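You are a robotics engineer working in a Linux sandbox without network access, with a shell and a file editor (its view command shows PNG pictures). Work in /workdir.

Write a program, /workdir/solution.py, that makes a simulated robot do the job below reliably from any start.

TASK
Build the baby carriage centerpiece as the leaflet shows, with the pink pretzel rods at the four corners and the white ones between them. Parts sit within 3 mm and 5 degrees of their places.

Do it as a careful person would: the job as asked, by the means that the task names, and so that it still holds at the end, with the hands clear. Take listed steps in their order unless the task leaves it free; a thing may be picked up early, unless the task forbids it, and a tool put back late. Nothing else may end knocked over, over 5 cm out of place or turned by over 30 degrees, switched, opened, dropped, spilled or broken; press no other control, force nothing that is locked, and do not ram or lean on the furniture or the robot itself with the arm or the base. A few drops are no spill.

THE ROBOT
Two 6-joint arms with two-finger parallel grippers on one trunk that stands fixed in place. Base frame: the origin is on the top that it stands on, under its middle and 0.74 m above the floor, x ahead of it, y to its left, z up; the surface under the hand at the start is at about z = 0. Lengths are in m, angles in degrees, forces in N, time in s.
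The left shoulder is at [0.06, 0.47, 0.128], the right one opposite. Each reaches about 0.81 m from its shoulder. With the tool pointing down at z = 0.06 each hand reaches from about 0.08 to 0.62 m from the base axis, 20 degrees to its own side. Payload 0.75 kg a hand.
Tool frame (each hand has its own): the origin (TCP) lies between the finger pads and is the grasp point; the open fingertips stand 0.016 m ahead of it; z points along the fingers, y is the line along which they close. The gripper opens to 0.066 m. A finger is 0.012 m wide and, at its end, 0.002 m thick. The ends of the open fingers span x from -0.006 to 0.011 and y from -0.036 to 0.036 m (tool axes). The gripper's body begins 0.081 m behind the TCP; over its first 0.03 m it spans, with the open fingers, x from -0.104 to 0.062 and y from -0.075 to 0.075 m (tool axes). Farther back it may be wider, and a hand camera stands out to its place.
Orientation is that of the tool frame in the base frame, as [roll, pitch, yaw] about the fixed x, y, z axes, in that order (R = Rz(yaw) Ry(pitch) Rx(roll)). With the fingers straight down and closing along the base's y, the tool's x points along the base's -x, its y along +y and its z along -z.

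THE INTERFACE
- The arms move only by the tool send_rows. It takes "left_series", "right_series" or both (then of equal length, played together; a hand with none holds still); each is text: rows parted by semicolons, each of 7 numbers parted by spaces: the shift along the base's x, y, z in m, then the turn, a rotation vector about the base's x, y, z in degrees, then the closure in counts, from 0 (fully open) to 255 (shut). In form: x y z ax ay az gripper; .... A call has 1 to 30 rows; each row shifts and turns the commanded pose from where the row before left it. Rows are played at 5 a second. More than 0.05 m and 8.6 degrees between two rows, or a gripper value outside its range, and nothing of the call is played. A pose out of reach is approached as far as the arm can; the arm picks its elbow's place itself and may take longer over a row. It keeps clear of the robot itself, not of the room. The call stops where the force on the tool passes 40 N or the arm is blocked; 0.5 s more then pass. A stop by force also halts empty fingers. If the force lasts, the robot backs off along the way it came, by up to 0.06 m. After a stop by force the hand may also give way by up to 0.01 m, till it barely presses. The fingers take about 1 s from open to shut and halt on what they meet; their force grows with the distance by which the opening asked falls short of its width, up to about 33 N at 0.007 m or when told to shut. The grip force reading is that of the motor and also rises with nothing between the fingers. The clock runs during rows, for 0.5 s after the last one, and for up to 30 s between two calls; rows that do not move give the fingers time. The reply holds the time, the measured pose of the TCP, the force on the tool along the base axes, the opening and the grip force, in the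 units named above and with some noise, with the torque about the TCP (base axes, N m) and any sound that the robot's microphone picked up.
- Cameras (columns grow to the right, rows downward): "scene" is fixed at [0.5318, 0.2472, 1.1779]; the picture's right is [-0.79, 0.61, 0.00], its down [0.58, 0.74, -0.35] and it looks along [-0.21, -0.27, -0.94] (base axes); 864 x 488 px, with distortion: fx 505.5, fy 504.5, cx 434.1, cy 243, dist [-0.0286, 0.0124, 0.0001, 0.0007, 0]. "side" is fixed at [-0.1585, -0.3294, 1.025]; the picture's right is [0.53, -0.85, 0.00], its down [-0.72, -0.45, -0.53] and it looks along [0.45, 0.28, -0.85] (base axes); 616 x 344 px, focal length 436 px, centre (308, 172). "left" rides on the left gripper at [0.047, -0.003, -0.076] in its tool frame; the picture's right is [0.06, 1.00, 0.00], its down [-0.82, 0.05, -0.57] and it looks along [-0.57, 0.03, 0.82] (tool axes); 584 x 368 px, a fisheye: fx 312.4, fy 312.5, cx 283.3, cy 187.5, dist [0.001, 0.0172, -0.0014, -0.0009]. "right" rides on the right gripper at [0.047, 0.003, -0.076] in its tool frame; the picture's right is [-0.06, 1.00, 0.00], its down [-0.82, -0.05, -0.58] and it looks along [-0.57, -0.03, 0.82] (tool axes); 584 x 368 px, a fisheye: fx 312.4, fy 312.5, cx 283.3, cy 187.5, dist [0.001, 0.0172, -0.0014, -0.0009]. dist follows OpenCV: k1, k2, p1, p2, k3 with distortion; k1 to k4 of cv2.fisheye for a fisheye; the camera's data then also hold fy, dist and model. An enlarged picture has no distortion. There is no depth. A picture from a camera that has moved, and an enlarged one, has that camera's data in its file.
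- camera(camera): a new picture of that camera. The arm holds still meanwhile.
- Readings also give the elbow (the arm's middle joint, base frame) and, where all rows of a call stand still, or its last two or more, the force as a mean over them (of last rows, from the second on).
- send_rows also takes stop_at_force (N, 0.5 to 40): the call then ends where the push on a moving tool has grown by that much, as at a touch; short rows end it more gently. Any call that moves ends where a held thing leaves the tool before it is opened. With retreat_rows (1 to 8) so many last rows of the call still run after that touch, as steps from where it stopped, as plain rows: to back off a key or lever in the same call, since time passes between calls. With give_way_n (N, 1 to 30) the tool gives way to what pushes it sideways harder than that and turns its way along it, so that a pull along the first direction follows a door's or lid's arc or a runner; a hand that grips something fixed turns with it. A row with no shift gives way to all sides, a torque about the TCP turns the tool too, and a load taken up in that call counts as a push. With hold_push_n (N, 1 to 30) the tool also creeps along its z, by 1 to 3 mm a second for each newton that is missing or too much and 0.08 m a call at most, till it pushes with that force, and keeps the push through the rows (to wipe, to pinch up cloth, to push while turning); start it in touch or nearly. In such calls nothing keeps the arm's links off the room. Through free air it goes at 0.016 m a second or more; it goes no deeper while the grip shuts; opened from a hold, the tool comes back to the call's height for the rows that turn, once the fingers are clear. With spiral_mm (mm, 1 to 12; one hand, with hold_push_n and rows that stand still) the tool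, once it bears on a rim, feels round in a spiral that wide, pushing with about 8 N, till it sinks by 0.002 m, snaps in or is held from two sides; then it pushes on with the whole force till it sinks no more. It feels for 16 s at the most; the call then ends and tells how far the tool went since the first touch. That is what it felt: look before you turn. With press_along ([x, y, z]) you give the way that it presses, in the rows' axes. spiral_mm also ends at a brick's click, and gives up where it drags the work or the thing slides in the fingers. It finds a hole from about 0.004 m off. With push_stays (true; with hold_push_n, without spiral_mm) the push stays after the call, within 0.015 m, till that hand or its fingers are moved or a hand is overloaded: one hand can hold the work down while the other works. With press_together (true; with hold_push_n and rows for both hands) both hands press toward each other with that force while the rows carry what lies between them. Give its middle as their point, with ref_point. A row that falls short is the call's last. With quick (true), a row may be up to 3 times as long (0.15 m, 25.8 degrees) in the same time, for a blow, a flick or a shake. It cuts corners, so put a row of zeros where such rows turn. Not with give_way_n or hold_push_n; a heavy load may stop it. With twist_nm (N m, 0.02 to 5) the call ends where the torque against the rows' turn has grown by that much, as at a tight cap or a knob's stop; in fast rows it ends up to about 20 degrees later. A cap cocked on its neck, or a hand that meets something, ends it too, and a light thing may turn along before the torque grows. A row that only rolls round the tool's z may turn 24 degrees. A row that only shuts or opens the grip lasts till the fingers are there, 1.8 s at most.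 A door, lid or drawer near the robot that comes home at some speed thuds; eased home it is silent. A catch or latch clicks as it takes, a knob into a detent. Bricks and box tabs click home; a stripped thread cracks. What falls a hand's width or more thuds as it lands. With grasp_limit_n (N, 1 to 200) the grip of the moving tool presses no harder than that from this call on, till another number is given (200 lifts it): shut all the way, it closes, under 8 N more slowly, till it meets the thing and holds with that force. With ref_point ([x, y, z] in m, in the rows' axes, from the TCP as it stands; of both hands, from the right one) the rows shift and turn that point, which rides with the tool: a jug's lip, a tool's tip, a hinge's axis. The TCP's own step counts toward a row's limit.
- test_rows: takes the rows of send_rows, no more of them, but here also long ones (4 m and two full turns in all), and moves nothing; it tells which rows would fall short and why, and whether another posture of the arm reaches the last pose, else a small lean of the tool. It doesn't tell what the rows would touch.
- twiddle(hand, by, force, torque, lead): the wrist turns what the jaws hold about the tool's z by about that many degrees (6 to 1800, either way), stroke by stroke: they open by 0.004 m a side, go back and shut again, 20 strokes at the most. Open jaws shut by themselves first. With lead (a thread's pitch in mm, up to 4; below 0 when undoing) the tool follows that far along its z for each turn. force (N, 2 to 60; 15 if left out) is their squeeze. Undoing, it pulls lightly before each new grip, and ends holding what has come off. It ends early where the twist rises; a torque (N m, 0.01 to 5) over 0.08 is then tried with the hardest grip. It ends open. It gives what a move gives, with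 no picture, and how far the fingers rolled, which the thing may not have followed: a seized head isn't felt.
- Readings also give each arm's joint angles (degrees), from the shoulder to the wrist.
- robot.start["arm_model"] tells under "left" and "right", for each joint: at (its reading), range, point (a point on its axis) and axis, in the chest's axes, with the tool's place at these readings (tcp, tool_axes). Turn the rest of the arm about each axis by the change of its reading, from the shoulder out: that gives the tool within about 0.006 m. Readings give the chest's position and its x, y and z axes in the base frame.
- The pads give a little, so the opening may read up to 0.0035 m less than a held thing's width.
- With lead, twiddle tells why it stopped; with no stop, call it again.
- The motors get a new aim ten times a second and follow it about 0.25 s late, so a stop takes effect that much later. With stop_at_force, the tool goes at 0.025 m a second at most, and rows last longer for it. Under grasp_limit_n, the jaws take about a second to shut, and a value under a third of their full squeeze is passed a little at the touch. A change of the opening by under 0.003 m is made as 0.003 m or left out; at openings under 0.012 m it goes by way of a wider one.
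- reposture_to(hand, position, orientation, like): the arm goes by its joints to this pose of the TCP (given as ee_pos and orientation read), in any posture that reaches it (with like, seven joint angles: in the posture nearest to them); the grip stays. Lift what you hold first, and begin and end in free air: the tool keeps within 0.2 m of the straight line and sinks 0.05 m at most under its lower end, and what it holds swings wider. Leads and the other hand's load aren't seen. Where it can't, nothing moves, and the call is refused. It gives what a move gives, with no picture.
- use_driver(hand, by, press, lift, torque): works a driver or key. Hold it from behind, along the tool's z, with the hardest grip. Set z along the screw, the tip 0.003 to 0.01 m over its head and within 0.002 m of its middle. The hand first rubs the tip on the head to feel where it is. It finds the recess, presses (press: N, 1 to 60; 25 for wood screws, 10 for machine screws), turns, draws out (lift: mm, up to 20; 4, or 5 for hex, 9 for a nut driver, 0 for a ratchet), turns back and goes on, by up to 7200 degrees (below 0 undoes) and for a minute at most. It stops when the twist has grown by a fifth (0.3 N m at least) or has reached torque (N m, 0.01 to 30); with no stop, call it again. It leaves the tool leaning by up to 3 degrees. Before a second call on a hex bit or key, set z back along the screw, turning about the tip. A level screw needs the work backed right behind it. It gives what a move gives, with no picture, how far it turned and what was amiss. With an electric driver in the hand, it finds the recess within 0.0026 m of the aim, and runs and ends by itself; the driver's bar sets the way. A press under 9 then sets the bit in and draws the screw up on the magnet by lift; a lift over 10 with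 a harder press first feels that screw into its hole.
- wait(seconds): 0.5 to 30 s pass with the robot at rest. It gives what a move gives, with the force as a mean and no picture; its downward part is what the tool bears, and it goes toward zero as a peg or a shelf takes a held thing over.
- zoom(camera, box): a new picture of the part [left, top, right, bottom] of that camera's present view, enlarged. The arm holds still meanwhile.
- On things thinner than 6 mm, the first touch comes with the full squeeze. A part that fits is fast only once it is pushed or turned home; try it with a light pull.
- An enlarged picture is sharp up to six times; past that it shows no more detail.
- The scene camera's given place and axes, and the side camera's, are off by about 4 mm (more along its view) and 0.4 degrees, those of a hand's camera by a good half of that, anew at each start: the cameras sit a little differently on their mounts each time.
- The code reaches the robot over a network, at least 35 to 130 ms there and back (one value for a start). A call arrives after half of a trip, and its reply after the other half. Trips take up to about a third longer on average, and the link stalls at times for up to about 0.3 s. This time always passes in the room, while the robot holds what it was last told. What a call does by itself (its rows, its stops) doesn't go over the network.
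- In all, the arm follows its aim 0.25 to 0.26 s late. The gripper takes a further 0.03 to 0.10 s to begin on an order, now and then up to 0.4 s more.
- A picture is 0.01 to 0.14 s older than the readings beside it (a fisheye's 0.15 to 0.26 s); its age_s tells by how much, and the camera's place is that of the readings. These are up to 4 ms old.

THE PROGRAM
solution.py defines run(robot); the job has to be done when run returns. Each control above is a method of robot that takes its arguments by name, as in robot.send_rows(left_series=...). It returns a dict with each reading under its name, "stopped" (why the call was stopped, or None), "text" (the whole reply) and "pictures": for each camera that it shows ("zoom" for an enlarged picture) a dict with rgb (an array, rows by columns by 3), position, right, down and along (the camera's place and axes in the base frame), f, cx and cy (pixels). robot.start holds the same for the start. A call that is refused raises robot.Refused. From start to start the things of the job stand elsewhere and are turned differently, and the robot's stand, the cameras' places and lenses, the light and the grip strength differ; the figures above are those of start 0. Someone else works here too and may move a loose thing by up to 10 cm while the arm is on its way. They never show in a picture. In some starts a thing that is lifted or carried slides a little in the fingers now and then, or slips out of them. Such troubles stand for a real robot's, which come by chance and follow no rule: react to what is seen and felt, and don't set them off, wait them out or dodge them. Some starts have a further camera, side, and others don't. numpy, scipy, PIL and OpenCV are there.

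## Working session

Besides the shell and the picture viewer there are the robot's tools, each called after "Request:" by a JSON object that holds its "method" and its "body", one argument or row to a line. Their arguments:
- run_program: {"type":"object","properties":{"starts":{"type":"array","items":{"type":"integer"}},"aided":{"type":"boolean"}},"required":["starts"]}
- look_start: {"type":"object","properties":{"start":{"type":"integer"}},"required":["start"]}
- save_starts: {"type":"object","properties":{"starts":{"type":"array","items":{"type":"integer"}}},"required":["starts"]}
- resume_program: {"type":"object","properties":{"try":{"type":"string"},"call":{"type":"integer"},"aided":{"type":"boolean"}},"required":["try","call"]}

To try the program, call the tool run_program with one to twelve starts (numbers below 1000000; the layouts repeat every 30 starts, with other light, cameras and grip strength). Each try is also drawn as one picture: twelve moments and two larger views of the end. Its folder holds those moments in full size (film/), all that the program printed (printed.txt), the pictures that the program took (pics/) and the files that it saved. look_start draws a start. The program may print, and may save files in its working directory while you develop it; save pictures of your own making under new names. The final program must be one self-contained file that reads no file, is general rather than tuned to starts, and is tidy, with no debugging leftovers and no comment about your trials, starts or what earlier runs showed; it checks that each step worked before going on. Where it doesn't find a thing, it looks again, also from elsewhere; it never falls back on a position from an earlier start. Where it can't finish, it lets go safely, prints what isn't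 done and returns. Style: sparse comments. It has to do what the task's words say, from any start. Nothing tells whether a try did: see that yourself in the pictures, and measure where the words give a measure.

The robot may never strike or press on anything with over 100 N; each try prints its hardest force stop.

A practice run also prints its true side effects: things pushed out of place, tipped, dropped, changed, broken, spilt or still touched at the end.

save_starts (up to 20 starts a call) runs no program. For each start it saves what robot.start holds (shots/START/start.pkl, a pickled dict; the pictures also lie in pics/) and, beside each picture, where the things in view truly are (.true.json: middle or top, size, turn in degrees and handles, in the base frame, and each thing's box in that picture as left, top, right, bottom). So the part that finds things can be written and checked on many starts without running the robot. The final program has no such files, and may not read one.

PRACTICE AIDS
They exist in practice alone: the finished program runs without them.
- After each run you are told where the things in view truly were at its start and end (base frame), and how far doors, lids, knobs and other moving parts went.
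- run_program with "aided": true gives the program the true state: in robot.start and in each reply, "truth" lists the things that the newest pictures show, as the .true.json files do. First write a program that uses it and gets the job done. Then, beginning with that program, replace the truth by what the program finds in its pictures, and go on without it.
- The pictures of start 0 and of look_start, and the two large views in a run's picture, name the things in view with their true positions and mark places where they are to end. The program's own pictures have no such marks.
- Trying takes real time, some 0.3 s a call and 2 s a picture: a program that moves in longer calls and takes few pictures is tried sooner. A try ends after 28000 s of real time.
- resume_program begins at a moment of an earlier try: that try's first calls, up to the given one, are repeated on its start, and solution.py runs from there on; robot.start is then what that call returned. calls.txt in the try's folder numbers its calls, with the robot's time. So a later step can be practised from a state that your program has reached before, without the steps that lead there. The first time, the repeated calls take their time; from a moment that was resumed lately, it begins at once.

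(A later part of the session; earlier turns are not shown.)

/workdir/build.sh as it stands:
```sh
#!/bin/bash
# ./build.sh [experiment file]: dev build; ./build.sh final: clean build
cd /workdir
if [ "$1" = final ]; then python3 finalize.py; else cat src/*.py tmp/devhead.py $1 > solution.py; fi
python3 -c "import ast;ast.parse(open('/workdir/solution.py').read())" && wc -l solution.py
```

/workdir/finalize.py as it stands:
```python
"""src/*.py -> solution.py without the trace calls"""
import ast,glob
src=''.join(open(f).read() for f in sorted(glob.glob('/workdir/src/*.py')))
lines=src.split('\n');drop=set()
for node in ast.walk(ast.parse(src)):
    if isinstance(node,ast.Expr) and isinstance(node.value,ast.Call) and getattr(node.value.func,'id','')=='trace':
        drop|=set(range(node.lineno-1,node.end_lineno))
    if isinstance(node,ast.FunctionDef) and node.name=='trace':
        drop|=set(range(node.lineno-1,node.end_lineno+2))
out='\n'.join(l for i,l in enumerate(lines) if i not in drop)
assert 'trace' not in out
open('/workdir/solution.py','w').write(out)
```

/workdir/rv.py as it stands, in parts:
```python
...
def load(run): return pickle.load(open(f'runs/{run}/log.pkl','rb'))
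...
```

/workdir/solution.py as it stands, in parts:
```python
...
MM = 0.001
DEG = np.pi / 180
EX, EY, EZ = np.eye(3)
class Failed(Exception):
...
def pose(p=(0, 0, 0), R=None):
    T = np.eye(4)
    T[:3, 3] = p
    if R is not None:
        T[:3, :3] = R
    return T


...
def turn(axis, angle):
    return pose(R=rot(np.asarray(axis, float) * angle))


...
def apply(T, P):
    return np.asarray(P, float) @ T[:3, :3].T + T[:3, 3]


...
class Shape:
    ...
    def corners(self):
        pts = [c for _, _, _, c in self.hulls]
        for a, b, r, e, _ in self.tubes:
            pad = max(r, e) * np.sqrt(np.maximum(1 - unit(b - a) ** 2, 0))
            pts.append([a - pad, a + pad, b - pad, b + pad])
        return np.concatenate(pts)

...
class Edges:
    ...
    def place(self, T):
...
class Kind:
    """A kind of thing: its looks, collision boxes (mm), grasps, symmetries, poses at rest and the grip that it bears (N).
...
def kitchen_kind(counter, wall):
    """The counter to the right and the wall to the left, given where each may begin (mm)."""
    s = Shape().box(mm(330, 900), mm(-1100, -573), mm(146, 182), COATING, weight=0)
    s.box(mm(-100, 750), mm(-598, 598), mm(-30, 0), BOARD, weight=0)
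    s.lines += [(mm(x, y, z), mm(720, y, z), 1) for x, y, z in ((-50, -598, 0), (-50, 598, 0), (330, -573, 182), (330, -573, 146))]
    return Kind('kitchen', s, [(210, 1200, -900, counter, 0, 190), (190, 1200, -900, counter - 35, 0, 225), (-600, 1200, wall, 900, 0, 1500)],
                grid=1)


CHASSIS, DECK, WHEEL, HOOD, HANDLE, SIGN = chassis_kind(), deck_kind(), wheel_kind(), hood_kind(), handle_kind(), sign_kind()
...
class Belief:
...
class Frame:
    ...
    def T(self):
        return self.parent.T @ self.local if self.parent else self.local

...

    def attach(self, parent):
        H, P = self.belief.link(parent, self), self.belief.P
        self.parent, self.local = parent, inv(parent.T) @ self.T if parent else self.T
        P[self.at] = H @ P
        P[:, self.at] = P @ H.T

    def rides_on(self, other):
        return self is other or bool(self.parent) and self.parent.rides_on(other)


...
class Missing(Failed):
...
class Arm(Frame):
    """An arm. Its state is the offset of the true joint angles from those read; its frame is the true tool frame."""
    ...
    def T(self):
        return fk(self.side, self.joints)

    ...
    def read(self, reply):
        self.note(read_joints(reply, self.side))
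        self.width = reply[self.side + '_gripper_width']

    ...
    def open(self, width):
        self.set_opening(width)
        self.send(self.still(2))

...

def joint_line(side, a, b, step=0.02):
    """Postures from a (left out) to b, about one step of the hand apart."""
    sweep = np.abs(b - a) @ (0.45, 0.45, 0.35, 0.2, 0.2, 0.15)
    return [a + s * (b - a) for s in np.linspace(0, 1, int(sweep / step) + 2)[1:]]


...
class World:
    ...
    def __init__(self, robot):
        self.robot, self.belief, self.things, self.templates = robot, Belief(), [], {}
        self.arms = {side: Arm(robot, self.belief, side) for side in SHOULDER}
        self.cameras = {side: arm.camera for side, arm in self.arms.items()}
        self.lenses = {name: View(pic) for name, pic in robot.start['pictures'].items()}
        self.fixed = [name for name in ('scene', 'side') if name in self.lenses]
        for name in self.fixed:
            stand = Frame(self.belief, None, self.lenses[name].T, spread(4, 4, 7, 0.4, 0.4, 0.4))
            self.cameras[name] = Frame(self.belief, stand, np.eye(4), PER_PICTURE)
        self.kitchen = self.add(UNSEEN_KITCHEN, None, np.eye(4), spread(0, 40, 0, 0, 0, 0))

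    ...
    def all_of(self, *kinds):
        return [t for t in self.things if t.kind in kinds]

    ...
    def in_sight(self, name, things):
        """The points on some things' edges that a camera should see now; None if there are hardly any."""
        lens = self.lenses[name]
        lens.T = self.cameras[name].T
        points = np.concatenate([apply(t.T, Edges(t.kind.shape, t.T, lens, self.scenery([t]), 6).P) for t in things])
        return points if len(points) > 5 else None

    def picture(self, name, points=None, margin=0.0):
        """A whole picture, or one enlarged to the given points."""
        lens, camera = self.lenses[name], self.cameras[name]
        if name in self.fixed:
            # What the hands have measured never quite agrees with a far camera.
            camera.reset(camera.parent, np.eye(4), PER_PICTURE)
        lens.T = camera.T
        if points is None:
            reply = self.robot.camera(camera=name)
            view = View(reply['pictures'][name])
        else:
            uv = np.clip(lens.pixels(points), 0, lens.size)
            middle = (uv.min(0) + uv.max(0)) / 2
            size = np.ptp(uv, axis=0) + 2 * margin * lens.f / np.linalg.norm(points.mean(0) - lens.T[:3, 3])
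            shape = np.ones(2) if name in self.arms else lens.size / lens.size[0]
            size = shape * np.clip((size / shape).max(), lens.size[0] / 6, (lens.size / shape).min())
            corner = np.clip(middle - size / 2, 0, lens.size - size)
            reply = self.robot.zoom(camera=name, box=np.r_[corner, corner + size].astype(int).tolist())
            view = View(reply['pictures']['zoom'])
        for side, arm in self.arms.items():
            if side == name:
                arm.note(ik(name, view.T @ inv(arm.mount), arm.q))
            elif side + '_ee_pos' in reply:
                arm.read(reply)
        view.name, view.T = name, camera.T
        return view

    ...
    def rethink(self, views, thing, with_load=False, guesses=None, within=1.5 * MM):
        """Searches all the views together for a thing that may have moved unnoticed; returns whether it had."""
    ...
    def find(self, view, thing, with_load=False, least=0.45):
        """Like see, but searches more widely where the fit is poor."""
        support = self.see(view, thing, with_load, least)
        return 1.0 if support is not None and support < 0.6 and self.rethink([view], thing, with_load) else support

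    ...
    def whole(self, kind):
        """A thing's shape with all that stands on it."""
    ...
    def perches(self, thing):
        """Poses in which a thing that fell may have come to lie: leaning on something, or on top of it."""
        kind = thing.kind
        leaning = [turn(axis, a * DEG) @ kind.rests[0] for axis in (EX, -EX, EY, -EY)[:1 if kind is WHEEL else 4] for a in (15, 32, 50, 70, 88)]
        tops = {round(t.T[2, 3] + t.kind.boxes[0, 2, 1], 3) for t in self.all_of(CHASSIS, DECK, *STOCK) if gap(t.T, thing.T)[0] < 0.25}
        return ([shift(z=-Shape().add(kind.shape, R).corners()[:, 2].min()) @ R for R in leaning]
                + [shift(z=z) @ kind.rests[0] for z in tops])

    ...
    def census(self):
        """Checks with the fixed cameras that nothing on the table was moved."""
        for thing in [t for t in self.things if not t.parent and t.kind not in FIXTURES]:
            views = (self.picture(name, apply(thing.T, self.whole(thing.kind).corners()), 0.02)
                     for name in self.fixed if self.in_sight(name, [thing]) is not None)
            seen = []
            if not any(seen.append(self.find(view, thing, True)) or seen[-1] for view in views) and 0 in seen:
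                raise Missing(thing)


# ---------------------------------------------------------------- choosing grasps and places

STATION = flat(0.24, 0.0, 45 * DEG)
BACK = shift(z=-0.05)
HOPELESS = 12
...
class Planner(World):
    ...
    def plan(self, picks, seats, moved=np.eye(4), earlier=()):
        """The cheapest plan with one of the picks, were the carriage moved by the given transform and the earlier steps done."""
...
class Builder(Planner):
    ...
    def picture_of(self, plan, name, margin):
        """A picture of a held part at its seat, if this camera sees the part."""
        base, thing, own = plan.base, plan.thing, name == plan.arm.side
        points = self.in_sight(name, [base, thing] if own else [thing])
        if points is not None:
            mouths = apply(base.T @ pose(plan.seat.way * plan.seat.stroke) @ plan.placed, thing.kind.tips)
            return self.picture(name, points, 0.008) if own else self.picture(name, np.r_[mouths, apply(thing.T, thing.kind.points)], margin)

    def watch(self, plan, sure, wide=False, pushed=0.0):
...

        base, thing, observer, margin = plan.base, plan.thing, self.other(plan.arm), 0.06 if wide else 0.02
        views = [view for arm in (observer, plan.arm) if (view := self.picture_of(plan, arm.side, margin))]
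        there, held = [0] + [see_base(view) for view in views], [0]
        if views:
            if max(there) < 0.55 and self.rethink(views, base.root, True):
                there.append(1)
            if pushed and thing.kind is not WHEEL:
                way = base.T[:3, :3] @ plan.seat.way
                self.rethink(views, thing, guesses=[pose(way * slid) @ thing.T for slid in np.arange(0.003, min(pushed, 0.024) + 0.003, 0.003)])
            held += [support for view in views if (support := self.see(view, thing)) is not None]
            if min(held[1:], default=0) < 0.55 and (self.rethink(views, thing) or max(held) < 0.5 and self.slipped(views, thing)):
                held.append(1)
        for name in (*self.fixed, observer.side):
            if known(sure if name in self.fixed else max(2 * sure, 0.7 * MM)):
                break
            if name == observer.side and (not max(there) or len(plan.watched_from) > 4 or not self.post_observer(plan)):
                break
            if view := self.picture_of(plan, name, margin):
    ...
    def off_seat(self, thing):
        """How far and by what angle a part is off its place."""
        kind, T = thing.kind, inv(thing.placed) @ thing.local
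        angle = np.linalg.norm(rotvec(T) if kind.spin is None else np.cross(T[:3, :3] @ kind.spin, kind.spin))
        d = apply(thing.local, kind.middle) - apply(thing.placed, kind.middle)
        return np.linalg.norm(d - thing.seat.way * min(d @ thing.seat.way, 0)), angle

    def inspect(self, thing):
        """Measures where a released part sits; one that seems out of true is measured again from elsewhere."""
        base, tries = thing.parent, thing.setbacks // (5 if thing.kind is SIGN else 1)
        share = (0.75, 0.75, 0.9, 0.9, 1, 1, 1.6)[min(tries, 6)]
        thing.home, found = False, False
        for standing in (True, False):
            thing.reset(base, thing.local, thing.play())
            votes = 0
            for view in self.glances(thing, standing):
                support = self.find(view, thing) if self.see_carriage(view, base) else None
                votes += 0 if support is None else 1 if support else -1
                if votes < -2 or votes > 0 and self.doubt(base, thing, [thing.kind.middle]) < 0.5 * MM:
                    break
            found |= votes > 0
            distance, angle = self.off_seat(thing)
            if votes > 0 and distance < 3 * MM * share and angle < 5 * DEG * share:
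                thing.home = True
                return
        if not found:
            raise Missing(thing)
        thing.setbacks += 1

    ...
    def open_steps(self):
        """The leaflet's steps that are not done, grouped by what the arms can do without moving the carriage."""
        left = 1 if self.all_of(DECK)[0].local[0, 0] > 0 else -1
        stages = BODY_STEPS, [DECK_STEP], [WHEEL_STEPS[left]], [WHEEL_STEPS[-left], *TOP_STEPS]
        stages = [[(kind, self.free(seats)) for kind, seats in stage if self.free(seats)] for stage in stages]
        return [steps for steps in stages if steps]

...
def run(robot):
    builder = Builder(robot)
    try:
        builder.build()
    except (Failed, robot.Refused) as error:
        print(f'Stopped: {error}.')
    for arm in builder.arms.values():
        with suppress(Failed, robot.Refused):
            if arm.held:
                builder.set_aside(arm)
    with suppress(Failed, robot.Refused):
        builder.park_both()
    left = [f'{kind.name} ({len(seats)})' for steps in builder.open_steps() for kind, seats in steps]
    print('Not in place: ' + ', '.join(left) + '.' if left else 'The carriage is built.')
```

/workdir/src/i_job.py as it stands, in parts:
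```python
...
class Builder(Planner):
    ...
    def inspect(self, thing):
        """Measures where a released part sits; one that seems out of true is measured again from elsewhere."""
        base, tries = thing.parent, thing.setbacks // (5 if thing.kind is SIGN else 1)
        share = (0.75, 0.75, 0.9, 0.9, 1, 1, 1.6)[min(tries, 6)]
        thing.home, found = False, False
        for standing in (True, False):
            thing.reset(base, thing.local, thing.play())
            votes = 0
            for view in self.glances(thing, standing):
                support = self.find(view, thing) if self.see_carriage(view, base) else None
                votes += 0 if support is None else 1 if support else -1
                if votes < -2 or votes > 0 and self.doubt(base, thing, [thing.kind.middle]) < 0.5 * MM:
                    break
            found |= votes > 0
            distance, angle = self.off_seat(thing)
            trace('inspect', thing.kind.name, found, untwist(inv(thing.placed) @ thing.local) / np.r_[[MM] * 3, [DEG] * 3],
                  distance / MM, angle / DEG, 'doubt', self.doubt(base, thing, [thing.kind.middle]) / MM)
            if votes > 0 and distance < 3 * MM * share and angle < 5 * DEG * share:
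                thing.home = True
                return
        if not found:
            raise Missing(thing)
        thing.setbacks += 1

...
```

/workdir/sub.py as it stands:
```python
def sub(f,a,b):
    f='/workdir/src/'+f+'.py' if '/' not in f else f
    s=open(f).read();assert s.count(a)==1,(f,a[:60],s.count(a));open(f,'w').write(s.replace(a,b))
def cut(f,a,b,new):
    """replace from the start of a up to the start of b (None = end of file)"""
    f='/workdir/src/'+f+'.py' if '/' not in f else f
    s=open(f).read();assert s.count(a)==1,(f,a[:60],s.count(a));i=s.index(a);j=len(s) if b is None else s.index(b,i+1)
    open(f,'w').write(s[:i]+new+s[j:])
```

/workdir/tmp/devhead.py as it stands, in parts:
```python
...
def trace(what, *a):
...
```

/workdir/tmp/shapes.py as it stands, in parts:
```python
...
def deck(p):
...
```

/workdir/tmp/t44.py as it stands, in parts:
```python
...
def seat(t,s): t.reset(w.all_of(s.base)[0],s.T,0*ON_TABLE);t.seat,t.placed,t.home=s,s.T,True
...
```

```bash
cd /workdir && cp -r src src_pre31 && grep -n "joint_line(" src/*.py tmp/devhead.py tmp/x_job.py | cut -c1-150; cat > tmp/e31.py <<'EOF'
from sub import *
import re
cut('e_belief',"    def attach(self, parent):","    def rides_on",'')
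sub('h_world',"self.robot, self.belief, self.things, self.templates = robot, Belief(), [], {}","self.robot, self.belief, self.things = robot, Belief(), []")
for f in('g_plan','h_world'):
    p=f'/workdir/src/{f}.py';s=open(p).read();open(p,'w').write(re.sub(r'joint_line\((self\.|arm\.)?side, ','joint_line(',s))
sub('c_parts','''    return Kind('kitchen', s, [(210, 1200, -900, counter, 0, 190), (190, 1200, -900, counter - 35, 0, 225), (-600, 1200, wall, 900, 0, 1500)],
                grid=1)
''','''    boxes = [(210, 1200, -900, counter, 0, 190), (190, 1200, -900, counter - 35, 0, 225), (-600, 1200, wall, 900, 0, 1500)]
    return Kind('kitchen', s, boxes, grid=1)
''')
sub('h_world','''        kind = thing.kind
        leaning = [turn(axis, a * DEG) @ kind.rests[0] for axis in (EX, -EX, EY, -EY)[:1 if kind is WHEEL else 4] for a in (15, 32, 50, 70, 88)]
''','''        kind, axes = thing.kind, [EX] if thing.kind is WHEEL else [EX, -EX, EY, -EY]
        leaning = [turn(axis, a * DEG) @ kind.rests[0] for axis in axes for a in (15, 32, 50, 70, 88)]
''')
cut('h_world',"            views = (self.picture(name, apply(thing.T, self.whole",None,'''            seen = []
            for name in [name for name in self.fixed if self.in_sight(name, [thing]) is not None]:
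                seen.append(self.find(self.picture(name, apply(thing.T, self.whole(thing.kind).corners()), 0.02), thing, True))
                if seen[-1]:
                    break
            if 0 in seen and not any(seen):
                trace('census', thing.kind.name, seen)
                raise Missing(thing)
''')
sub('i_job','''        if points is not None:
            mouths = apply(base.T @ pose(plan.seat.way * plan.seat.stroke) @ plan.placed, thing.kind.tips)
            return self.picture(name, points, 0.008) if own else self.picture(name, np.r_[mouths, apply(thing.T, thing.kind.points)], margin)
''','''        if points is None:
            return None
        if own:
            return self.picture(name, points, 0.008)
        mouths = apply(base.T @ pose(plan.seat.way * plan.seat.stroke) @ plan.placed, thing.kind.tips)
        return self.picture(name, np.r_[mouths, apply(thing.T, thing.kind.points)], margin)
''')
sub('i_job','''                way = base.T[:3, :3] @ plan.seat.way
                self.rethink(views, thing, guesses=[pose(way * slid) @ thing.T for slid in np.arange(0.003, min(pushed, 0.024) + 0.003, 0.003)])
''','''                way, slides = base.T[:3, :3] @ plan.seat.way, np.arange(0.003, min(pushed, 0.024) + 0.003, 0.003)
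                self.rethink(views, thing, guesses=[pose(way * slid) @ thing.T for slid in slides])
''')
sub('i_job','''        """How far and by what angle a part is off its place."""''','''        """How far a part is off its place, as a share of the 3 mm and 5 degrees allowed."""''')
sub('i_job','''        return np.linalg.norm(d - thing.seat.way * min(d @ thing.seat.way, 0)), angle
''','''        return max(np.linalg.norm(d - thing.seat.way * min(d @ thing.seat.way, 0)) / (3 * MM), angle / (5 * DEG))
''')
sub('i_job','''            distance, angle = self.off_seat(thing)
''','')
sub('i_job',"distance / MM, angle / DEG, 'doubt'","3 * self.off_seat(thing), 'doubt'")
sub('i_job',"if votes > 0 and distance < 3 * MM * share and angle < 5 * DEG * share:","if votes > 0 and self.off_seat(thing) < share:")
sub('i_job',"left = 1 if self.all_of(DECK)[0].local[0, 0] > 0 else -1","left = 1 if any(deck.local[0, 0] > 0 for deck in self.all_of(DECK)) else -1")
sub('j_run','''    print('Not in place''','''    left += [f'{t.kind.name} (out of true)' for t in builder.things if t.home and t.seat and builder.off_seat(t) > 1]
    print('Not in place''')
EOF
./py tmp/e31.py && ./build.sh final && ./py tmp/lint.py; grep -n "off_seat\|\.attach\|joint_line" src/*.py | cut -c1-160; tail -22 solution.py
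```

```text
src/g_plan.py:62:def joint_line(side, a, b, step=0.02):
src/g_plan.py:93:        line = [q for a, b in zip(corners, corners[1:]) for q in joint_line(self.side, a, b, 0.012)]
src/g_plan.py:147:            line = joint_line(self.side, q, near[-1], 0.012)
src/h_world.py:62:            line = joint_line(arm.side, a, b, 0.025 if tight else 0.04 if arm.held else 0.05)
2560 solution.py
unused def run 2546
unused arg go_look out 1689
src/g_plan.py:62:def joint_line(a, b, step=0.02):
src/g_plan.py:93:        line = [q for a, b in zip(corners, corners[1:]) for q in joint_line(a, b, 0.012)]
src/g_plan.py:147:            line = joint_line(q, near[-1], 0.012)
src/h_world.py:62:            line = joint_line(a, b, 0.025 if tight else 0.04 if arm.held else 0.05)
src/i_job.py:584:    def off_seat(self, thing):
src/i_job.py:606:                  3 * self.off_seat(thing), 'doubt', self.doubt(base, thing, [thing.kind.middle]) / MM)
src/i_job.py:607:            if votes > 0 and self.off_seat(thing) < share:
src/j_run.py:16:    left += [f'{t.kind.name} (out of true)' for t in builder.things if t.home and t.seat and builder.off_seat(t) > 1]
            except Failed as error:
                trouble, troubles = error, troubles + (6 if isinstance(error, Stuck) else 1)
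                if troubles > 24:
                    raise
        raise Failed('the parts do not stay in place')


def run(robot):
    builder = Builder(robot)
    try:
        builder.build()
    except (Failed, robot.Refused) as error:
        print(f'Stopped: {error}.')
    for arm in builder.arms.values():
        with suppress(Failed, robot.Refused):
            if arm.held:
                builder.set_aside(arm)
    with suppress(Failed, robot.Refused):
        builder.park_both()
    left = [f'{kind.name} ({len(seats)})' for steps in builder.open_steps() for kind, seats in steps]
    left += [f'{t.kind.name} (out of true)' for t in builder.things if t.home and t.seat and builder.off_seat(t) > 1]
    print('Not in place: ' + ', '.join(left) + '.' if left else 'The carriage is built.')
```

```bash
cd /workdir && cat > tmp/t101.py <<'EOF'
import pickle,importlib.util,numpy as np
spec=importlib.util.spec_from_file_location('s','/workdir/solution.py');s=importlib.util.module_from_spec(spec);spec.loader.exec_module(s)
class Fake:
    class Refused(Exception): pass
    start=pickle.load(open('shots/3/start.pkl','rb'))
def bad(self): raise s.Failed('not found: deck')
s.Builder.survey=bad;s.Arm.follow=lambda a,p,free=True:setattr(a,'q',p[-1]-a.offset)
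s.run(Fake())
EOF
./py tmp/t101.py; timeout 400 ./py tmp/fake.py 9; ./build.sh final; md5sum solution.py; cp solution.py final_031.py
```

```text
Stopped: not found: deck.
Not in place: long panel (2), end panel (2), deck (1), wheel (2), wheel (2), hood (1), handle (1), white rod (4), pink rod (4), sign (1).
9 78s ll0.0 ll0.1 el0.0 el0.4 dr0.7 <l deck 0.28,-0.00,63> wl0.6 wl0.9 <r deck 0.26,-0.03,-135> wl0.9 wl1.4 <r deck 0.22,-0.03,-153> hr0.1 hr1.3 wr0.1 wr0.1 wr0.1 wr0.2 pr0.1 pr0.2 pr0.2 pr0.8 sr0.3 parked
2560 solution.py
b89292b1f9829d37f7fda93bfe63926f  solution.py
```

Request:
{"method": "run_program", "body": {
  "starts": [210,211,212,214,216,217,219,220,223,224,227,228]
}}

```text
start 210: the program ran to its end; ended at 1862 s after 1042 calls; force stops 0; side effects: none; picture: runs/031_start210/film.png
truly, at the start (base frame, m): carriage chassis middle [0.307, -0.012, 0.056], turned -140.0 degrees; long side panel middle [0.338, 0.28, 0.035], turned -65.0 degrees; short end panel middle [0.27, 0.303, 0.035], turned -65.0 degrees; long side panel middle [0.385, 0.302, 0.035], turned -65.0 degrees; short end panel middle [0.312, 0.213, 0.035], turned -65.0 degrees; carriage wheel middle [0.186, 0.259, 0.035], turned -65.0 degrees; carriage wheel middle [0.223, 0.177, 0.035], turned -65.0 degrees; carriage wheel middle [0.226, 0.278, 0.035], turned -65.0 degrees; carriage wheel middle [0.264, 0.196, 0.035], turned -65.0 degrees; carriage deck middle [0.533, -0.305, 0.026], turned 126.0 degrees; carriage hood middle [0.319, -0.228, 0.03], turned -76.0 degrees; carriage handle middle [0.12, -0.174, 0.005], turned -150.0 degrees; heart sign middle [0.373, -0.353, 0.113], turned -98.0 degrees; pink pretzel rod middle [0.28, -0.31, 0.073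], turned -98.0 degrees; white pretzel rod middle [0.323, -0.316, 0.073], turned -98.0 degrees; pink pretzel rod middle [0.318, -0.355, 0.073], turned -98.0 degrees
truly, at the end (base frame, m): carriage chassis middle [0.22, -0.04, 0.056], turned 11.0 degrees; long side panel middle [0.228, -0.078, 0.072], turned -169.0 degrees; short end panel middle [0.136, -0.056, 0.072], turned 101.0 degrees; long side panel middle [0.213, -0.001, 0.072], turned 11.0 degrees; short end panel middle [0.305, -0.023, 0.072], turned 101.0 degrees; carriage wheel middle [0.176, -0.106, 0.029], turned 11.0 degrees; carriage wheel middle [0.286, -0.084, 0.029], turned -169.0 degrees; carriage wheel middle [0.154, 0.005, 0.029], turned 11.0 degrees; carriage wheel middle [0.264, 0.026, 0.029], turned 10.0 degrees; carriage deck middle [0.22, -0.04, 0.126], turned -169.0 degrees; carriage hood middle [0.287, -0.027, 0.156], turned -169.0 degrees; carriage handle middle [0.118, -0.059, 0.144], turned -169.0 degrees; heart sign middle [0.201, -0.044, 0.211], turned -169.0 degrees; pink pretzel rod middle [0.17, -0.084, 0.171], turned 161.0 degrees; white pretzel rod middle [0.207, -0.077, 0.171], turned -49.0 degrees; pink pretzel rod middle [0.156, -0.017, 0.171], turned -3.0 degrees
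The carriage is built.

start 211: the program ran to its end; ended at 1968 s after 1278 calls; force stops 0; side effects: none; picture: runs/031_start211/film.png
truly, at the start (base frame, m): carriage chassis middle [0.33, -0.035, 0.056], turned -113.0 degrees; long side panel middle [0.353, 0.279, 0.035], turned -115.0 degrees; short end panel middle [0.327, 0.347, 0.035], turned -115.0 degrees; long side panel middle [0.4, 0.257, 0.035], turned -115.0 degrees; short end panel middle [0.284, 0.256, 0.035], turned -115.0 degrees; carriage wheel middle [0.239, 0.382, 0.035], turned -115.0 degrees; carriage wheel middle [0.2, 0.301, 0.035], turned -115.0 degrees; carriage wheel middle [0.279, 0.363, 0.035], turned -115.0 degrees; carriage wheel middle [0.241, 0.282, 0.035], turned -115.0 degrees; carriage deck middle [0.507, -0.308, 0.026], turned -7.0 degrees; carriage hood middle [0.299, -0.218, 0.03], turned -74.0 degrees; carriage handle middle [0.42, -0.427, 0.005], turned 7.0 degrees; heart sign middle [0.33, -0.333, 0.113], turned -91.0 degrees; pink pretzel rod middle [0.232, -0.302, 0.073], turned -91.0 degrees; white pretzel rod middle [0.276, -0.302, 0.073], turned -91.0 degrees; pink pretzel rod middle [0.275, -0.342, 0.073], turned -91.0 degrees
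truly, at the end (base frame, m): carriage chassis middle [0.221, -0.034, 0.056], turned 9.0 degrees; long side panel middle [0.228, -0.072, 0.072], turned -171.0 degrees; short end panel middle [0.136, -0.047, 0.072], turned 99.0 degrees; long side panel middle [0.215, 0.005, 0.072], turned 9.0 degrees; short end panel middle [0.306, -0.019, 0.072], turned 100.0 degrees; carriage wheel middle [0.156, 0.012, 0.029], turned 9.0 degrees; carriage wheel middle [0.285, -0.08, 0.029], turned -171.0 degrees; carriage wheel middle [0.267, 0.031, 0.029], turned 10.0 degrees; carriage wheel middle [0.175, -0.099, 0.029], turned -171.0 degrees; carriage deck middle [0.22, -0.034, 0.126], turned -171.0 degrees; carriage hood middle [0.287, -0.024, 0.156], turned -171.0 degrees; carriage handle middle [0.118, -0.052, 0.144], turned -171.0 degrees; heart sign middle [0.202, -0.039, 0.211], turned -171.0 degrees; pink pretzel rod middle [0.244, -0.065, 0.171], turned -141.0 degrees; white pretzel rod middle [0.206, -0.071, 0.171], turned -35.0 degrees; pink pretzel rod middle [0.157, -0.011, 0.171], turned 0.0 degrees
The carriage is built.

start 212: the program ran to its end; ended at 1902 s after 1140 calls; force stops 0; side effects: none; picture: runs/031_start212/film.png
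truly, at the start (base frame, m): carriage chassis middle [0.281, -0.009, 0.056], turned -131.0 degrees; long side panel middle [0.341, 0.262, 0.035], turned -89.0 degrees; short end panel middle [0.288, 0.311, 0.035], turned -89.0 degrees; long side panel middle [0.393, 0.263, 0.035], turned -89.0 degrees; short end panel middle [0.29, 0.211, 0.035], turned -89.0 degrees; carriage wheel middle [0.193, 0.303, 0.035], turned -89.0 degrees; carriage wheel middle [0.195, 0.213, 0.035], turned -89.0 degrees; carriage wheel middle [0.238, 0.304, 0.035], turned -89.0 degrees; carriage wheel middle [0.24, 0.214, 0.035], turned -89.0 degrees; carriage deck middle [0.609, -0.362, 0.026], turned -152.0 degrees; carriage hood middle [0.4, -0.192, 0.03], turned -85.0 degrees; carriage handle middle [0.227, -0.197, 0.005], turned -104.0 degrees; heart sign middle [0.339, -0.376, 0.113], turned -96.0 degrees; pink pretzel rod middle [0.243, -0.338, 0.073], turned -94.0 degrees; white pretzel rod middle [0.291, -0.339, 0.073], turned -95.0 degrees; pink pretzel rod middle [0.284, -0.378, 0.073], turned -93.0 degrees
truly, at the end (base frame, m): carriage chassis middle [0.222, -0.031, 0.056], turned 11.0 degrees; long side panel middle [0.23, -0.069, 0.072], turned 11.0 degrees; short end panel middle [0.138, -0.047, 0.072], turned 101.0 degrees; long side panel middle [0.215, 0.008, 0.072], turned 11.0 degrees; short end panel middle [0.307, -0.013, 0.072], turned 101.0 degrees; carriage wheel middle [0.156, 0.014, 0.029], turned 10.0 degrees; carriage wheel middle [0.288, -0.075, 0.029], turned 11.0 degrees; carriage wheel middle [0.266, 0.036, 0.029], turned -169.0 degrees; carriage wheel middle [0.178, -0.097, 0.029], turned -169.0 degrees; carriage deck middle [0.222, -0.031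, 0.126], turned -169.0 degrees; carriage hood middle [0.288, -0.018, 0.156], turned -169.0 degrees; carriage handle middle [0.12, -0.05, 0.144], turned -169.0 degrees; heart sign middle [0.202, -0.035, 0.211], turned -169.0 degrees; pink pretzel rod middle [0.17, -0.076, 0.171], turned 59.0 degrees; white pretzel rod middle [0.208, -0.068, 0.171], turned -33.0 degrees; pink pretzel rod middle [0.158, -0.008, 0.171], turned 1.0 degrees
The carriage is built.

start 214: the program ran to its end; ended at 1637 s after 966 calls; force stops 0; side effects: none; picture: runs/031_start214/film.png
truly, at the start (base frame, m): carriage chassis middle [0.378, 0.032, 0.056], turned -91.0 degrees; long side panel middle [0.362, 0.317, 0.035], turned -79.0 degrees; short end panel middle [0.302, 0.356, 0.035], turned -79.0 degrees; long side panel middle [0.413, 0.326, 0.035], turned -79.0 degrees; short end panel middle [0.32, 0.258, 0.035], turned -79.0 degrees; carriage wheel middle [0.209, 0.334, 0.035], turned -79.0 degrees; carriage wheel middle [0.226, 0.245, 0.035], turned -79.0 degrees; carriage wheel middle [0.254, 0.342, 0.035], turned -79.0 degrees; carriage wheel middle [0.27, 0.254, 0.035], turned -79.0 degrees; carriage deck middle [0.564, -0.227, 0.026], turned -115.0 degrees; carriage hood middle [0.371, -0.138, 0.03], turned -81.0 degrees; carriage handle middle [0.176, -0.159, 0.005], turned -171.0 degrees; heart sign middle [0.295, -0.283, 0.113], turned -56.0 degrees; pink pretzel rod middle [0.197, -0.314, 0.073], turned -56.0 degrees; white pretzel rod middle [0.233, -0.289, 0.073], turned -56.0 degrees; pink pretzel rod middle [0.256, -0.322, 0.073], turned -56.0 degrees
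truly, at the end (base frame, m): carriage chassis middle [0.23, -0.031, 0.056], turned 27.0 degrees; long side panel middle [0.248, -0.066, 0.072], turned 27.0 degrees; short end panel middle [0.153, -0.07, 0.072], turned 116.0 degrees; long side panel middle [0.213, 0.004, 0.072], turned 27.0 degrees; short end panel middle [0.307, 0.007, 0.072], turned 117.0 degrees; carriage wheel middle [0.154, -0.005, 0.029], turned 27.0 degrees; carriage wheel middle [0.205, -0.108, 0.029], turned 27.0 degrees; carriage wheel middle [0.255, 0.044, 0.029], turned 27.0 degrees; carriage wheel middle [0.305, -0.057, 0.029], turned -153.0 degrees; carriage deck middle [0.229, -0.031, 0.126], turned -153.0 degrees; carriage hood middle [0.29, -0.001, 0.156], turned -153.0 degrees; carriage handle middle [0.136, -0.077, 0.144], turned -153.0 degrees; heart sign middle [0.211, -0.04, 0.211], turned 27.0 degrees; pink pretzel rod middle [0.261, -0.054, 0.171], turned -33.0 degrees; white pretzel rod middle [0.226, -0.071, 0.171], turned -33.0 degrees; pink pretzel rod middle [0.193, -0.087, 0.171], turned -4.0 degrees
The carriage is built.

start 216: the program ran to its end; ended at 1945 s after 1140 calls; force stops 0; side effects: none; picture: runs/031_start216/film.png
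truly, at the start (base frame, m): carriage chassis middle [0.36, 0.048, 0.056], turned -90.0 degrees; long side panel middle [0.367, 0.284, 0.035], turned -89.0 degrees; short end panel middle [0.314, 0.333, 0.035], turned -89.0 degrees; long side panel middle [0.419, 0.285, 0.035], turned -89.0 degrees; short end panel middle [0.316, 0.233, 0.035], turned -89.0 degrees; carriage wheel middle [0.22, 0.326, 0.035], turned -89.0 degrees; carriage wheel middle [0.221, 0.236, 0.035], turned -89.0 degrees; carriage wheel middle [0.264, 0.327, 0.035], turned -89.0 degrees; carriage wheel middle [0.266, 0.237, 0.035], turned -89.0 degrees; carriage deck middle [0.509, -0.325, 0.026], turned -96.0 degrees; carriage hood middle [0.335, -0.144, 0.03], turned -59.0 degrees; carriage handle middle [0.362, -0.496, 0.005], turned 71.0 degrees; heart sign middle [0.308, -0.36, 0.113], turned -87.0 degrees; pink pretzel rod middle [0.208, -0.335, 0.073], turned -87.0 degrees; white pretzel rod middle [0.252, -0.333, 0.073], turned -87.0 degrees; pink pretzel rod middle [0.254, -0.373, 0.073], turned -87.0 degrees
truly, at the end (base frame, m): carriage chassis middle [0.223, -0.032, 0.056], turned 10.0 degrees; long side panel middle [0.231, -0.07, 0.072], turned -170.0 degrees; short end panel middle [0.139, -0.047, 0.072], turned 100.0 degrees; long side panel middle [0.217, 0.007, 0.072], turned 10.0 degrees; short end panel middle [0.308, -0.016, 0.072], turned 100.0 degrees; carriage wheel middle [0.269, 0.033, 0.029], turned 10.0 degrees; carriage wheel middle [0.179, -0.099, 0.029], turned 10.0 degrees; carriage wheel middle [0.158, 0.014, 0.029], turned 9.0 degrees; carriage wheel middle [0.288, -0.077, 0.029], turned 10.0 degrees; carriage deck middle [0.223, -0.032, 0.126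], turned -170.0 degrees; carriage hood middle [0.289, -0.02, 0.156], turned -170.0 degrees; carriage handle middle [0.121, -0.051, 0.144], turned -170.0 degrees; heart sign middle [0.204, -0.036, 0.211], turned 10.0 degrees; pink pretzel rod middle [0.171, -0.076, 0.171], turned -35.0 degrees; white pretzel rod middle [0.209, -0.069, 0.171], turned -34.0 degrees; pink pretzel rod middle [0.159, -0.009, 0.171], turned -5.0 degrees
The carriage is built.

start 217: the program ran to its end; ended at 1841 s after 1107 calls; force stops 0; side effects: none; picture: runs/031_start217/film.png
truly, at the start (base frame, m): carriage chassis middle [0.316, -0.018, 0.056], turned -149.0 degrees; long side panel middle [0.314, 0.275, 0.035], turned -112.0 degrees; short end panel middle [0.285, 0.341, 0.035], turned -112.0 degrees; long side panel middle [0.363, 0.256, 0.035], turned -112.0 degrees; short end panel middle [0.247, 0.248, 0.035], turned -112.0 degrees; carriage wheel middle [0.194, 0.371, 0.035], turned -112.0 degrees; carriage wheel middle [0.161, 0.288, 0.035], turned -112.0 degrees; carriage wheel middle [0.236, 0.355, 0.035], turned -112.0 degrees; carriage wheel middle [0.203, 0.271, 0.035], turned -112.0 degrees; carriage deck middle [0.532, -0.277, 0.026], turned 21.0 degrees; carriage hood middle [0.342, -0.223, 0.03], turned -108.0 degrees; carriage handle middle [0.219, -0.181, 0.005], turned -16.0 degrees; heart sign middle [0.287, -0.346, 0.113], turned -77.0 degrees; pink pretzel rod middle [0.185, -0.338, 0.073], turned -77.0 degrees; white pretzel rod middle [0.228, -0.329, 0.073], turned -77.0 degrees; pink pretzel rod middle [0.236, -0.368, 0.073], turned -77.0 degrees
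truly, at the end (base frame, m): carriage chassis middle [0.265, -0.033, 0.056], turned 44.0 degrees; long side panel middle [0.292, -0.061, 0.072], turned -136.0 degrees; short end panel middle [0.203, -0.092, 0.072], turned 134.0 degrees; long side panel middle [0.238, -0.005, 0.072], turned 44.0 degrees; short end panel middle [0.327, 0.026, 0.072], turned 133.0 degrees; carriage wheel middle [0.266, 0.046, 0.029], turned 44.0 degrees; carriage wheel middle [0.345, -0.036, 0.029], turned -137.0 degrees; carriage wheel middle [0.263, -0.112, 0.029], turned -136.0 degrees; carriage wheel middle [0.185, -0.031, 0.029], turned 43.0 degrees; carriage deck middle [0.265, -0.033, 0.126], turned -136.0 degrees; carriage hood middle [0.313, 0.014, 0.156], turned -136.0 degrees; carriage handle middle [0.191, -0.105, 0.144], turned -136.0 degrees; heart sign middle [0.251, -0.048, 0.211], turned 44.0 degrees; pink pretzel rod middle [0.2, -0.048, 0.171], turned 14.0 degrees; white pretzel rod middle [0.274, -0.071, 0.171], turned -16.0 degrees; pink pretzel rod middle [0.248, -0.098, 0.171], turned 14.0 degrees
The carriage is built.

start 219: the program ran to its end; ended at 1545 s after 966 calls; force stops 0; side effects: none; picture: runs/031_start219/film.png
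truly, at the start (base frame, m): carriage chassis middle [0.259, 0.0, 0.056], turned 61.0 degrees; long side panel middle [0.359, 0.309, 0.035], turned -79.0 degrees; short end panel middle [0.299, 0.348, 0.035], turned -79.0 degrees; long side panel middle [0.41, 0.319, 0.035], turned -79.0 degrees; short end panel middle [0.317, 0.25, 0.035], turned -79.0 degrees; carriage wheel middle [0.206, 0.326, 0.035], turned -79.0 degrees; carriage wheel middle [0.223, 0.237, 0.035], turned -79.0 degrees; carriage wheel middle [0.251, 0.334, 0.035], turned -79.0 degrees; carriage wheel middle [0.267, 0.246, 0.035], turned -79.0 degrees; carriage deck middle [0.477, -0.283, 0.026], turned -105.0 degrees; carriage hood middle [0.292, -0.189, 0.03], turned -118.0 degrees; carriage handle middle [0.585, -0.484, 0.005], turned 141.0 degrees; heart sign middle [0.349, -0.369, 0.113], turned -98.0 degrees; pink pretzel rod middle [0.255, -0.325, 0.073], turned -98.0 degrees; white pretzel rod middle [0.299, -0.332, 0.073], turned -98.0 degrees; pink pretzel rod middle [0.293, -0.371, 0.073], turned -98.0 degrees
truly, at the end (base frame, m): carriage chassis middle [0.224, -0.031, 0.056], turned -152.0 degrees; long side panel middle [0.242, -0.065, 0.072], turned 28.0 degrees; short end panel middle [0.148, -0.071, 0.072], turned 118.0 degrees; long side panel middle [0.206, 0.004, 0.072], turned 28.0 degrees; short end panel middle [0.301, 0.009, 0.072], turned 118.0 degrees; carriage wheel middle [0.148, -0.008, 0.029], turned 28.0 degrees; carriage wheel middle [0.201, -0.107, 0.029], turned 28.0 degrees; carriage wheel middle [0.247, 0.045, 0.029], turned 27.0 degrees; carriage wheel middle [0.3, -0.055, 0.029], turned -152.0 degrees; carriage deck middle [0.223, -0.031,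 0.126], turned -152.0 degrees; carriage hood middle [0.283, 0.001, 0.156], turned -152.0 degrees; carriage handle middle [0.132, -0.079, 0.144], turned -152.0 degrees; heart sign middle [0.205, -0.041, 0.211], turned -152.0 degrees; pink pretzel rod middle [0.256, -0.053, 0.171], turned 162.0 degrees; white pretzel rod middle [0.221, -0.07, 0.171], turned -32.0 degrees; pink pretzel rod middle [0.188, -0.088, 0.171], turned -3.0 degrees
The carriage is built.

start 220: the program ran to its end; ended at 1846 s after 1034 calls; force stops 0; side effects: none; picture: runs/031_start220/film.png
truly, at the start (base frame, m): carriage chassis middle [0.242, 0.009, 0.056], turned 86.0 degrees; long side panel middle [0.359, 0.302, 0.035], turned -82.0 degrees; short end panel middle [0.301, 0.344, 0.035], turned -82.0 degrees; long side panel middle [0.411, 0.308, 0.035], turned -82.0 degrees; short end panel middle [0.314, 0.245, 0.035], turned -82.0 degrees; carriage wheel middle [0.208, 0.327, 0.035], turned -82.0 degrees; carriage wheel middle [0.22, 0.238, 0.035], turned -82.0 degrees; carriage wheel middle [0.252, 0.333, 0.035], turned -82.0 degrees; carriage wheel middle [0.264, 0.244, 0.035], turned -82.0 degrees; carriage deck middle [0.415, -0.24, 0.026], turned -90.0 degrees; carriage hood middle [0.389, -0.042, 0.03], turned -122.0 degrees; carriage handle middle [0.312, -0.494, 0.005], turned 144.0 degrees; heart sign middle [0.313, -0.278, 0.113], turned -90.0 degrees; pink pretzel rod middle [0.215, -0.249, 0.073], turned -90.0 degrees; white pretzel rod middle [0.259, -0.248, 0.073], turned -90.0 degrees; pink pretzel rod middle [0.259, -0.288, 0.073], turned -90.0 degrees
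truly, at the end (base frame, m): carriage chassis middle [0.218, -0.029, 0.056], turned 66.0 degrees; long side panel middle [0.183, -0.013, 0.072], turned -114.0 degrees; short end panel middle [0.254, 0.05, 0.072], turned -25.0 degrees; long side panel middle [0.254, -0.045, 0.072], turned -114.0 degrees; short end panel middle [0.183, -0.108, 0.072], turned -24.0 degrees; carriage wheel middle [0.293, -0.001, 0.029], turned -114.0 degrees; carriage wheel middle [0.143, -0.056, 0.029], turned 66.0 degrees; carriage wheel middle [0.246, -0.103, 0.029], turned 66.0 degrees; carriage wheel middle [0.19, 0.046, 0.029], turned 65.0 degrees; carriage deck middle [0.218, -0.028, 0.126], turned 65.0 degrees; carriage hood middle [0.19, -0.09, 0.156], turned 65.0 degrees; carriage handle middle [0.261, 0.066, 0.144], turned 65.0 degrees; heart sign middle [0.228, -0.009, 0.211], turned -115.0 degrees; pink pretzel rod middle [0.179, -0.03, 0.171], turned -130.0 degrees; white pretzel rod middle [0.21, -0.044, 0.171], turned 65.0 degrees; pink pretzel rod middle [0.241, -0.058, 0.171], turned 20.0 degrees
The carriage is built.

start 223: the program ran to its end; ended at 1873 s after 1079 calls; force stops 0; side effects: none; picture: runs/031_start223/film.png
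truly, at the start (base frame, m): carriage chassis middle [0.215, -0.028, 0.056], turned 175.0 degrees; long side panel middle [0.381, 0.24, 0.035], turned -112.0 degrees; short end panel middle [0.351, 0.306, 0.035], turned -112.0 degrees; long side panel middle [0.43, 0.221, 0.035], turned -112.0 degrees; short end panel middle [0.314, 0.213, 0.035], turned -112.0 degrees; carriage wheel middle [0.261, 0.336, 0.035], turned -112.0 degrees; carriage wheel middle [0.228, 0.253, 0.035], turned -112.0 degrees; carriage wheel middle [0.303, 0.32, 0.035], turned -112.0 degrees; carriage wheel middle [0.27, 0.236, 0.035], turned -112.0 degrees; carriage deck middle [0.507, -0.33, 0.026], turned 14.0 degrees; carriage hood middle [0.384, -0.115, 0.03], turned -85.0 degrees; carriage handle middle [0.211, -0.434, 0.019], turned 97.0 degrees; heart sign middle [0.344, -0.326, 0.113], turned -96.0 degrees; pink pretzel rod middle [0.249, -0.286, 0.073], turned -96.0 degrees; white pretzel rod middle [0.293, -0.29, 0.073], turned -96.0 degrees; pink pretzel rod middle [0.289, -0.33, 0.073], turned -96.0 degrees
truly, at the end (base frame, m): carriage chassis middle [0.227, -0.034, 0.056], turned 9.0 degrees; long side panel middle [0.232, -0.072, 0.072], turned 9.0 degrees; short end panel middle [0.312, -0.02, 0.072], turned 99.0 degrees; long side panel middle [0.221, 0.005, 0.072], turned -171.0 degrees; short end panel middle [0.142, -0.047, 0.072], turned 99.0 degrees; carriage wheel middle [0.18, -0.098, 0.029], turned -171.0 degrees; carriage wheel middle [0.273, 0.031, 0.029], turned 9.0 degrees; carriage wheel middle [0.291, -0.08, 0.029], turned -171.0 degrees; carriage wheel middle [0.162, 0.014, 0.029], turned 9.0 degrees; carriage deck middle [0.226, -0.033, 0.126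], turned -171.0 degrees; carriage hood middle [0.294, -0.021, 0.156], turned -170.0 degrees; carriage handle middle [0.124, -0.05, 0.144], turned -171.0 degrees; heart sign middle [0.207, -0.037, 0.211], turned -170.0 degrees; pink pretzel rod middle [0.164, -0.009, 0.171], turned 174.0 degrees; white pretzel rod middle [0.212, -0.071, 0.171], turned -36.0 degrees; pink pretzel rod middle [0.174, -0.077, 0.171], turned -125.0 degrees
The carriage is built.

start 224: the program ran to its end; ended at 2011 s after 1155 calls; force stops 0; side effects: none; picture: runs/031_start224/film.png
truly, at the start (base frame, m): carriage chassis middle [0.376, -0.006, 0.056], turned 78.0 degrees; long side panel middle [0.376, 0.28, 0.035], turned -86.0 degrees; short end panel middle [0.321, 0.327, 0.035], turned -86.0 degrees; long side panel middle [0.428, 0.284, 0.035], turned -86.0 degrees; short end panel middle [0.327, 0.227, 0.035], turned -86.0 degrees; carriage wheel middle [0.227, 0.316, 0.035], turned -86.0 degrees; carriage wheel middle [0.232, 0.226, 0.035], turned -86.0 degrees; carriage wheel middle [0.272, 0.319, 0.035], turned -86.0 degrees; carriage wheel middle [0.277, 0.229, 0.035], turned -86.0 degrees; carriage deck middle [0.535, -0.364, 0.026], turned -48.0 degrees; carriage hood middle [0.301, -0.206, 0.03], turned -51.0 degrees; carriage handle middle [0.171, -0.164, 0.005], turned 77.0 degrees; heart sign middle [0.345, -0.385, 0.113], turned -97.0 degrees; pink pretzel rod middle [0.251, -0.343, 0.073], turned -97.0 degrees; white pretzel rod middle [0.295, -0.349, 0.073], turned -97.0 degrees; pink pretzel rod middle [0.29, -0.388, 0.073], turned -97.0 degrees
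truly, at the end (base frame, m): carriage chassis middle [0.235, -0.027, 0.056], turned -153.0 degrees; long side panel middle [0.253, -0.061, 0.072], turned 27.0 degrees; short end panel middle [0.158, -0.066, 0.072], turned 117.0 degrees; long side panel middle [0.217, 0.008, 0.072], turned 27.0 degrees; short end panel middle [0.312, 0.013, 0.072], turned 117.0 degrees; carriage wheel middle [0.159, -0.002, 0.029], turned 27.0 degrees; carriage wheel middle [0.211, -0.103, 0.029], turned 28.0 degrees; carriage wheel middle [0.259, 0.049, 0.029], turned 27.0 degrees; carriage wheel middle [0.311, -0.052, 0.029], turned -153.0 degrees; carriage deck middle [0.234, -0.028, 0.126], turned -153.0 degrees; carriage hood middle [0.295, 0.004, 0.156], turned -153.0 degrees; carriage handle middle [0.142, -0.075, 0.144], turned -153.0 degrees; heart sign middle [0.217, -0.037, 0.211], turned -153.0 degrees; pink pretzel rod middle [0.168, -0.024, 0.171], turned 177.0 degrees; white pretzel rod middle [0.232, -0.068, 0.171], turned -18.0 degrees; pink pretzel rod middle [0.266, -0.051, 0.171], turned -17.0 degrees
The carriage is built.

start 227: the program ran to its end; ended at 1863 s after 1113 calls; force stops 0; side effects: none; picture: runs/031_start227/film.png
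truly, at the start (base frame, m): carriage chassis middle [0.386, 0.003, 0.056], turned 99.0 degrees; long side panel middle [0.309, 0.271, 0.035], turned -112.0 degrees; short end panel middle [0.279, 0.336, 0.035], turned -112.0 degrees; long side panel middle [0.357, 0.252, 0.035], turned -112.0 degrees; short end panel middle [0.242, 0.243, 0.035], turned -112.0 degrees; carriage wheel middle [0.189, 0.367, 0.035], turned -112.0 degrees; carriage wheel middle [0.156, 0.283, 0.035], turned -112.0 degrees; carriage wheel middle [0.231, 0.35, 0.035], turned -112.0 degrees; carriage wheel middle [0.198, 0.266, 0.035], turned -112.0 degrees; carriage deck middle [0.55, -0.221, 0.026], turned 171.0 degrees; carriage hood middle [0.265, -0.174, 0.03], turned -64.0 degrees; carriage handle middle [0.119, -0.076, 0.005], turned -75.0 degrees; heart sign middle [0.292, -0.336, 0.113], turned -66.0 degrees; pink pretzel rod middle [0.19, -0.349, 0.073], turned -66.0 degrees; white pretzel rod middle [0.23, -0.331, 0.073], turned -66.0 degrees; pink pretzel rod middle [0.246, -0.367, 0.073], turned -66.0 degrees
truly, at the end (base frame, m): carriage chassis middle [0.268, -0.026, 0.056], turned 11.0 degrees; long side panel middle [0.26, 0.013, 0.072], turned 11.0 degrees; short end panel middle [0.352, -0.009, 0.072], turned -79.0 degrees; long side panel middle [0.275, -0.064, 0.072], turned -169.0 degrees; short end panel middle [0.184, -0.042, 0.072], turned -79.0 degrees; carriage wheel middle [0.312, 0.04, 0.029], turned 11.0 degrees; carriage wheel middle [0.334, -0.07, 0.029], turned -170.0 degrees; carriage wheel middle [0.202, 0.019, 0.029], turned 11.0 degrees; carriage wheel middle [0.224, -0.091, 0.029], turned -169.0 degrees; carriage deck middle [0.269, -0.026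, 0.126], turned -169.0 degrees; carriage hood middle [0.336, -0.012, 0.156], turned -169.0 degrees; carriage handle middle [0.167, -0.046, 0.144], turned -169.0 degrees; heart sign middle [0.248, -0.031, 0.211], turned 12.0 degrees; pink pretzel rod middle [0.205, -0.004, 0.171], turned -79.0 degrees; white pretzel rod middle [0.256, -0.063, 0.171], turned -19.0 degrees; pink pretzel rod middle [0.219, -0.071, 0.171], turned -34.0 degrees
The carriage is built.

start 228: the program ran to its end; ended at 1989 s after 1143 calls; force stops 0; side effects: none; picture: runs/031_start228/film.png
truly, at the start (base frame, m): carriage chassis middle [0.353, -0.003, 0.056], turned 51.0 degrees; long side panel middle [0.347, 0.292, 0.035], turned -93.0 degrees; short end panel middle [0.298, 0.345, 0.035], turned -93.0 degrees; long side panel middle [0.399, 0.289, 0.035], turned -93.0 degrees; short end panel middle [0.293, 0.245, 0.035], turned -93.0 degrees; carriage wheel middle [0.203, 0.345, 0.035], turned -93.0 degrees; carriage wheel middle [0.198, 0.255, 0.035], turned -93.0 degrees; carriage wheel middle [0.248, 0.342, 0.035], turned -93.0 degrees; carriage wheel middle [0.243, 0.253, 0.035], turned -93.0 degrees; carriage deck middle [0.511, -0.352, 0.026], turned -17.0 degrees; carriage hood middle [0.204, -0.187, 0.03], turned -75.0 degrees; carriage handle middle [0.255, -0.51, 0.005], turned 0.0 degrees; heart sign middle [0.31, -0.323, 0.113], turned -94.0 degrees; pink pretzel rod middle [0.214, -0.286, 0.073], turned -94.0 degrees; white pretzel rod middle [0.257, -0.289, 0.073], turned -94.0 degrees; pink pretzel rod middle [0.255, -0.329, 0.073], turned -94.0 degrees
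truly, at the end (base frame, m): carriage chassis middle [0.264, -0.033, 0.056], turned -137.0 degrees; long side panel middle [0.29, -0.062, 0.072], turned 43.0 degrees; short end panel middle [0.201, -0.091, 0.072], turned 133.0 degrees; long side panel middle [0.238, -0.003, 0.072], turned 43.0 degrees; short end panel middle [0.327, 0.025, 0.072], turned 133.0 degrees; carriage wheel middle [0.185, -0.029, 0.029], turned 42.0 degrees; carriage wheel middle [0.261, -0.112, 0.029], turned 43.0 degrees; carriage wheel middle [0.267, 0.047, 0.029], turned 43.0 degrees; carriage wheel middle [0.343, -0.036, 0.029], turned -137.0 degrees; carriage deck middle [0.264, -0.033, 0.126], turned -137.0 degrees; carriage hood middle [0.313, 0.013, 0.156], turned -137.0 degrees; carriage handle middle [0.188, -0.104, 0.144], turned -137.0 degrees; heart sign middle [0.25, -0.047, 0.211], turned -137.0 degrees; pink pretzel rod middle [0.198, -0.047, 0.171], turned 89.0 degrees; white pretzel rod middle [0.272, -0.072, 0.171], turned -16.0 degrees; pink pretzel rod middle [0.245, -0.097, 0.171], turned 13.0 degrees
The carriage is built.
```

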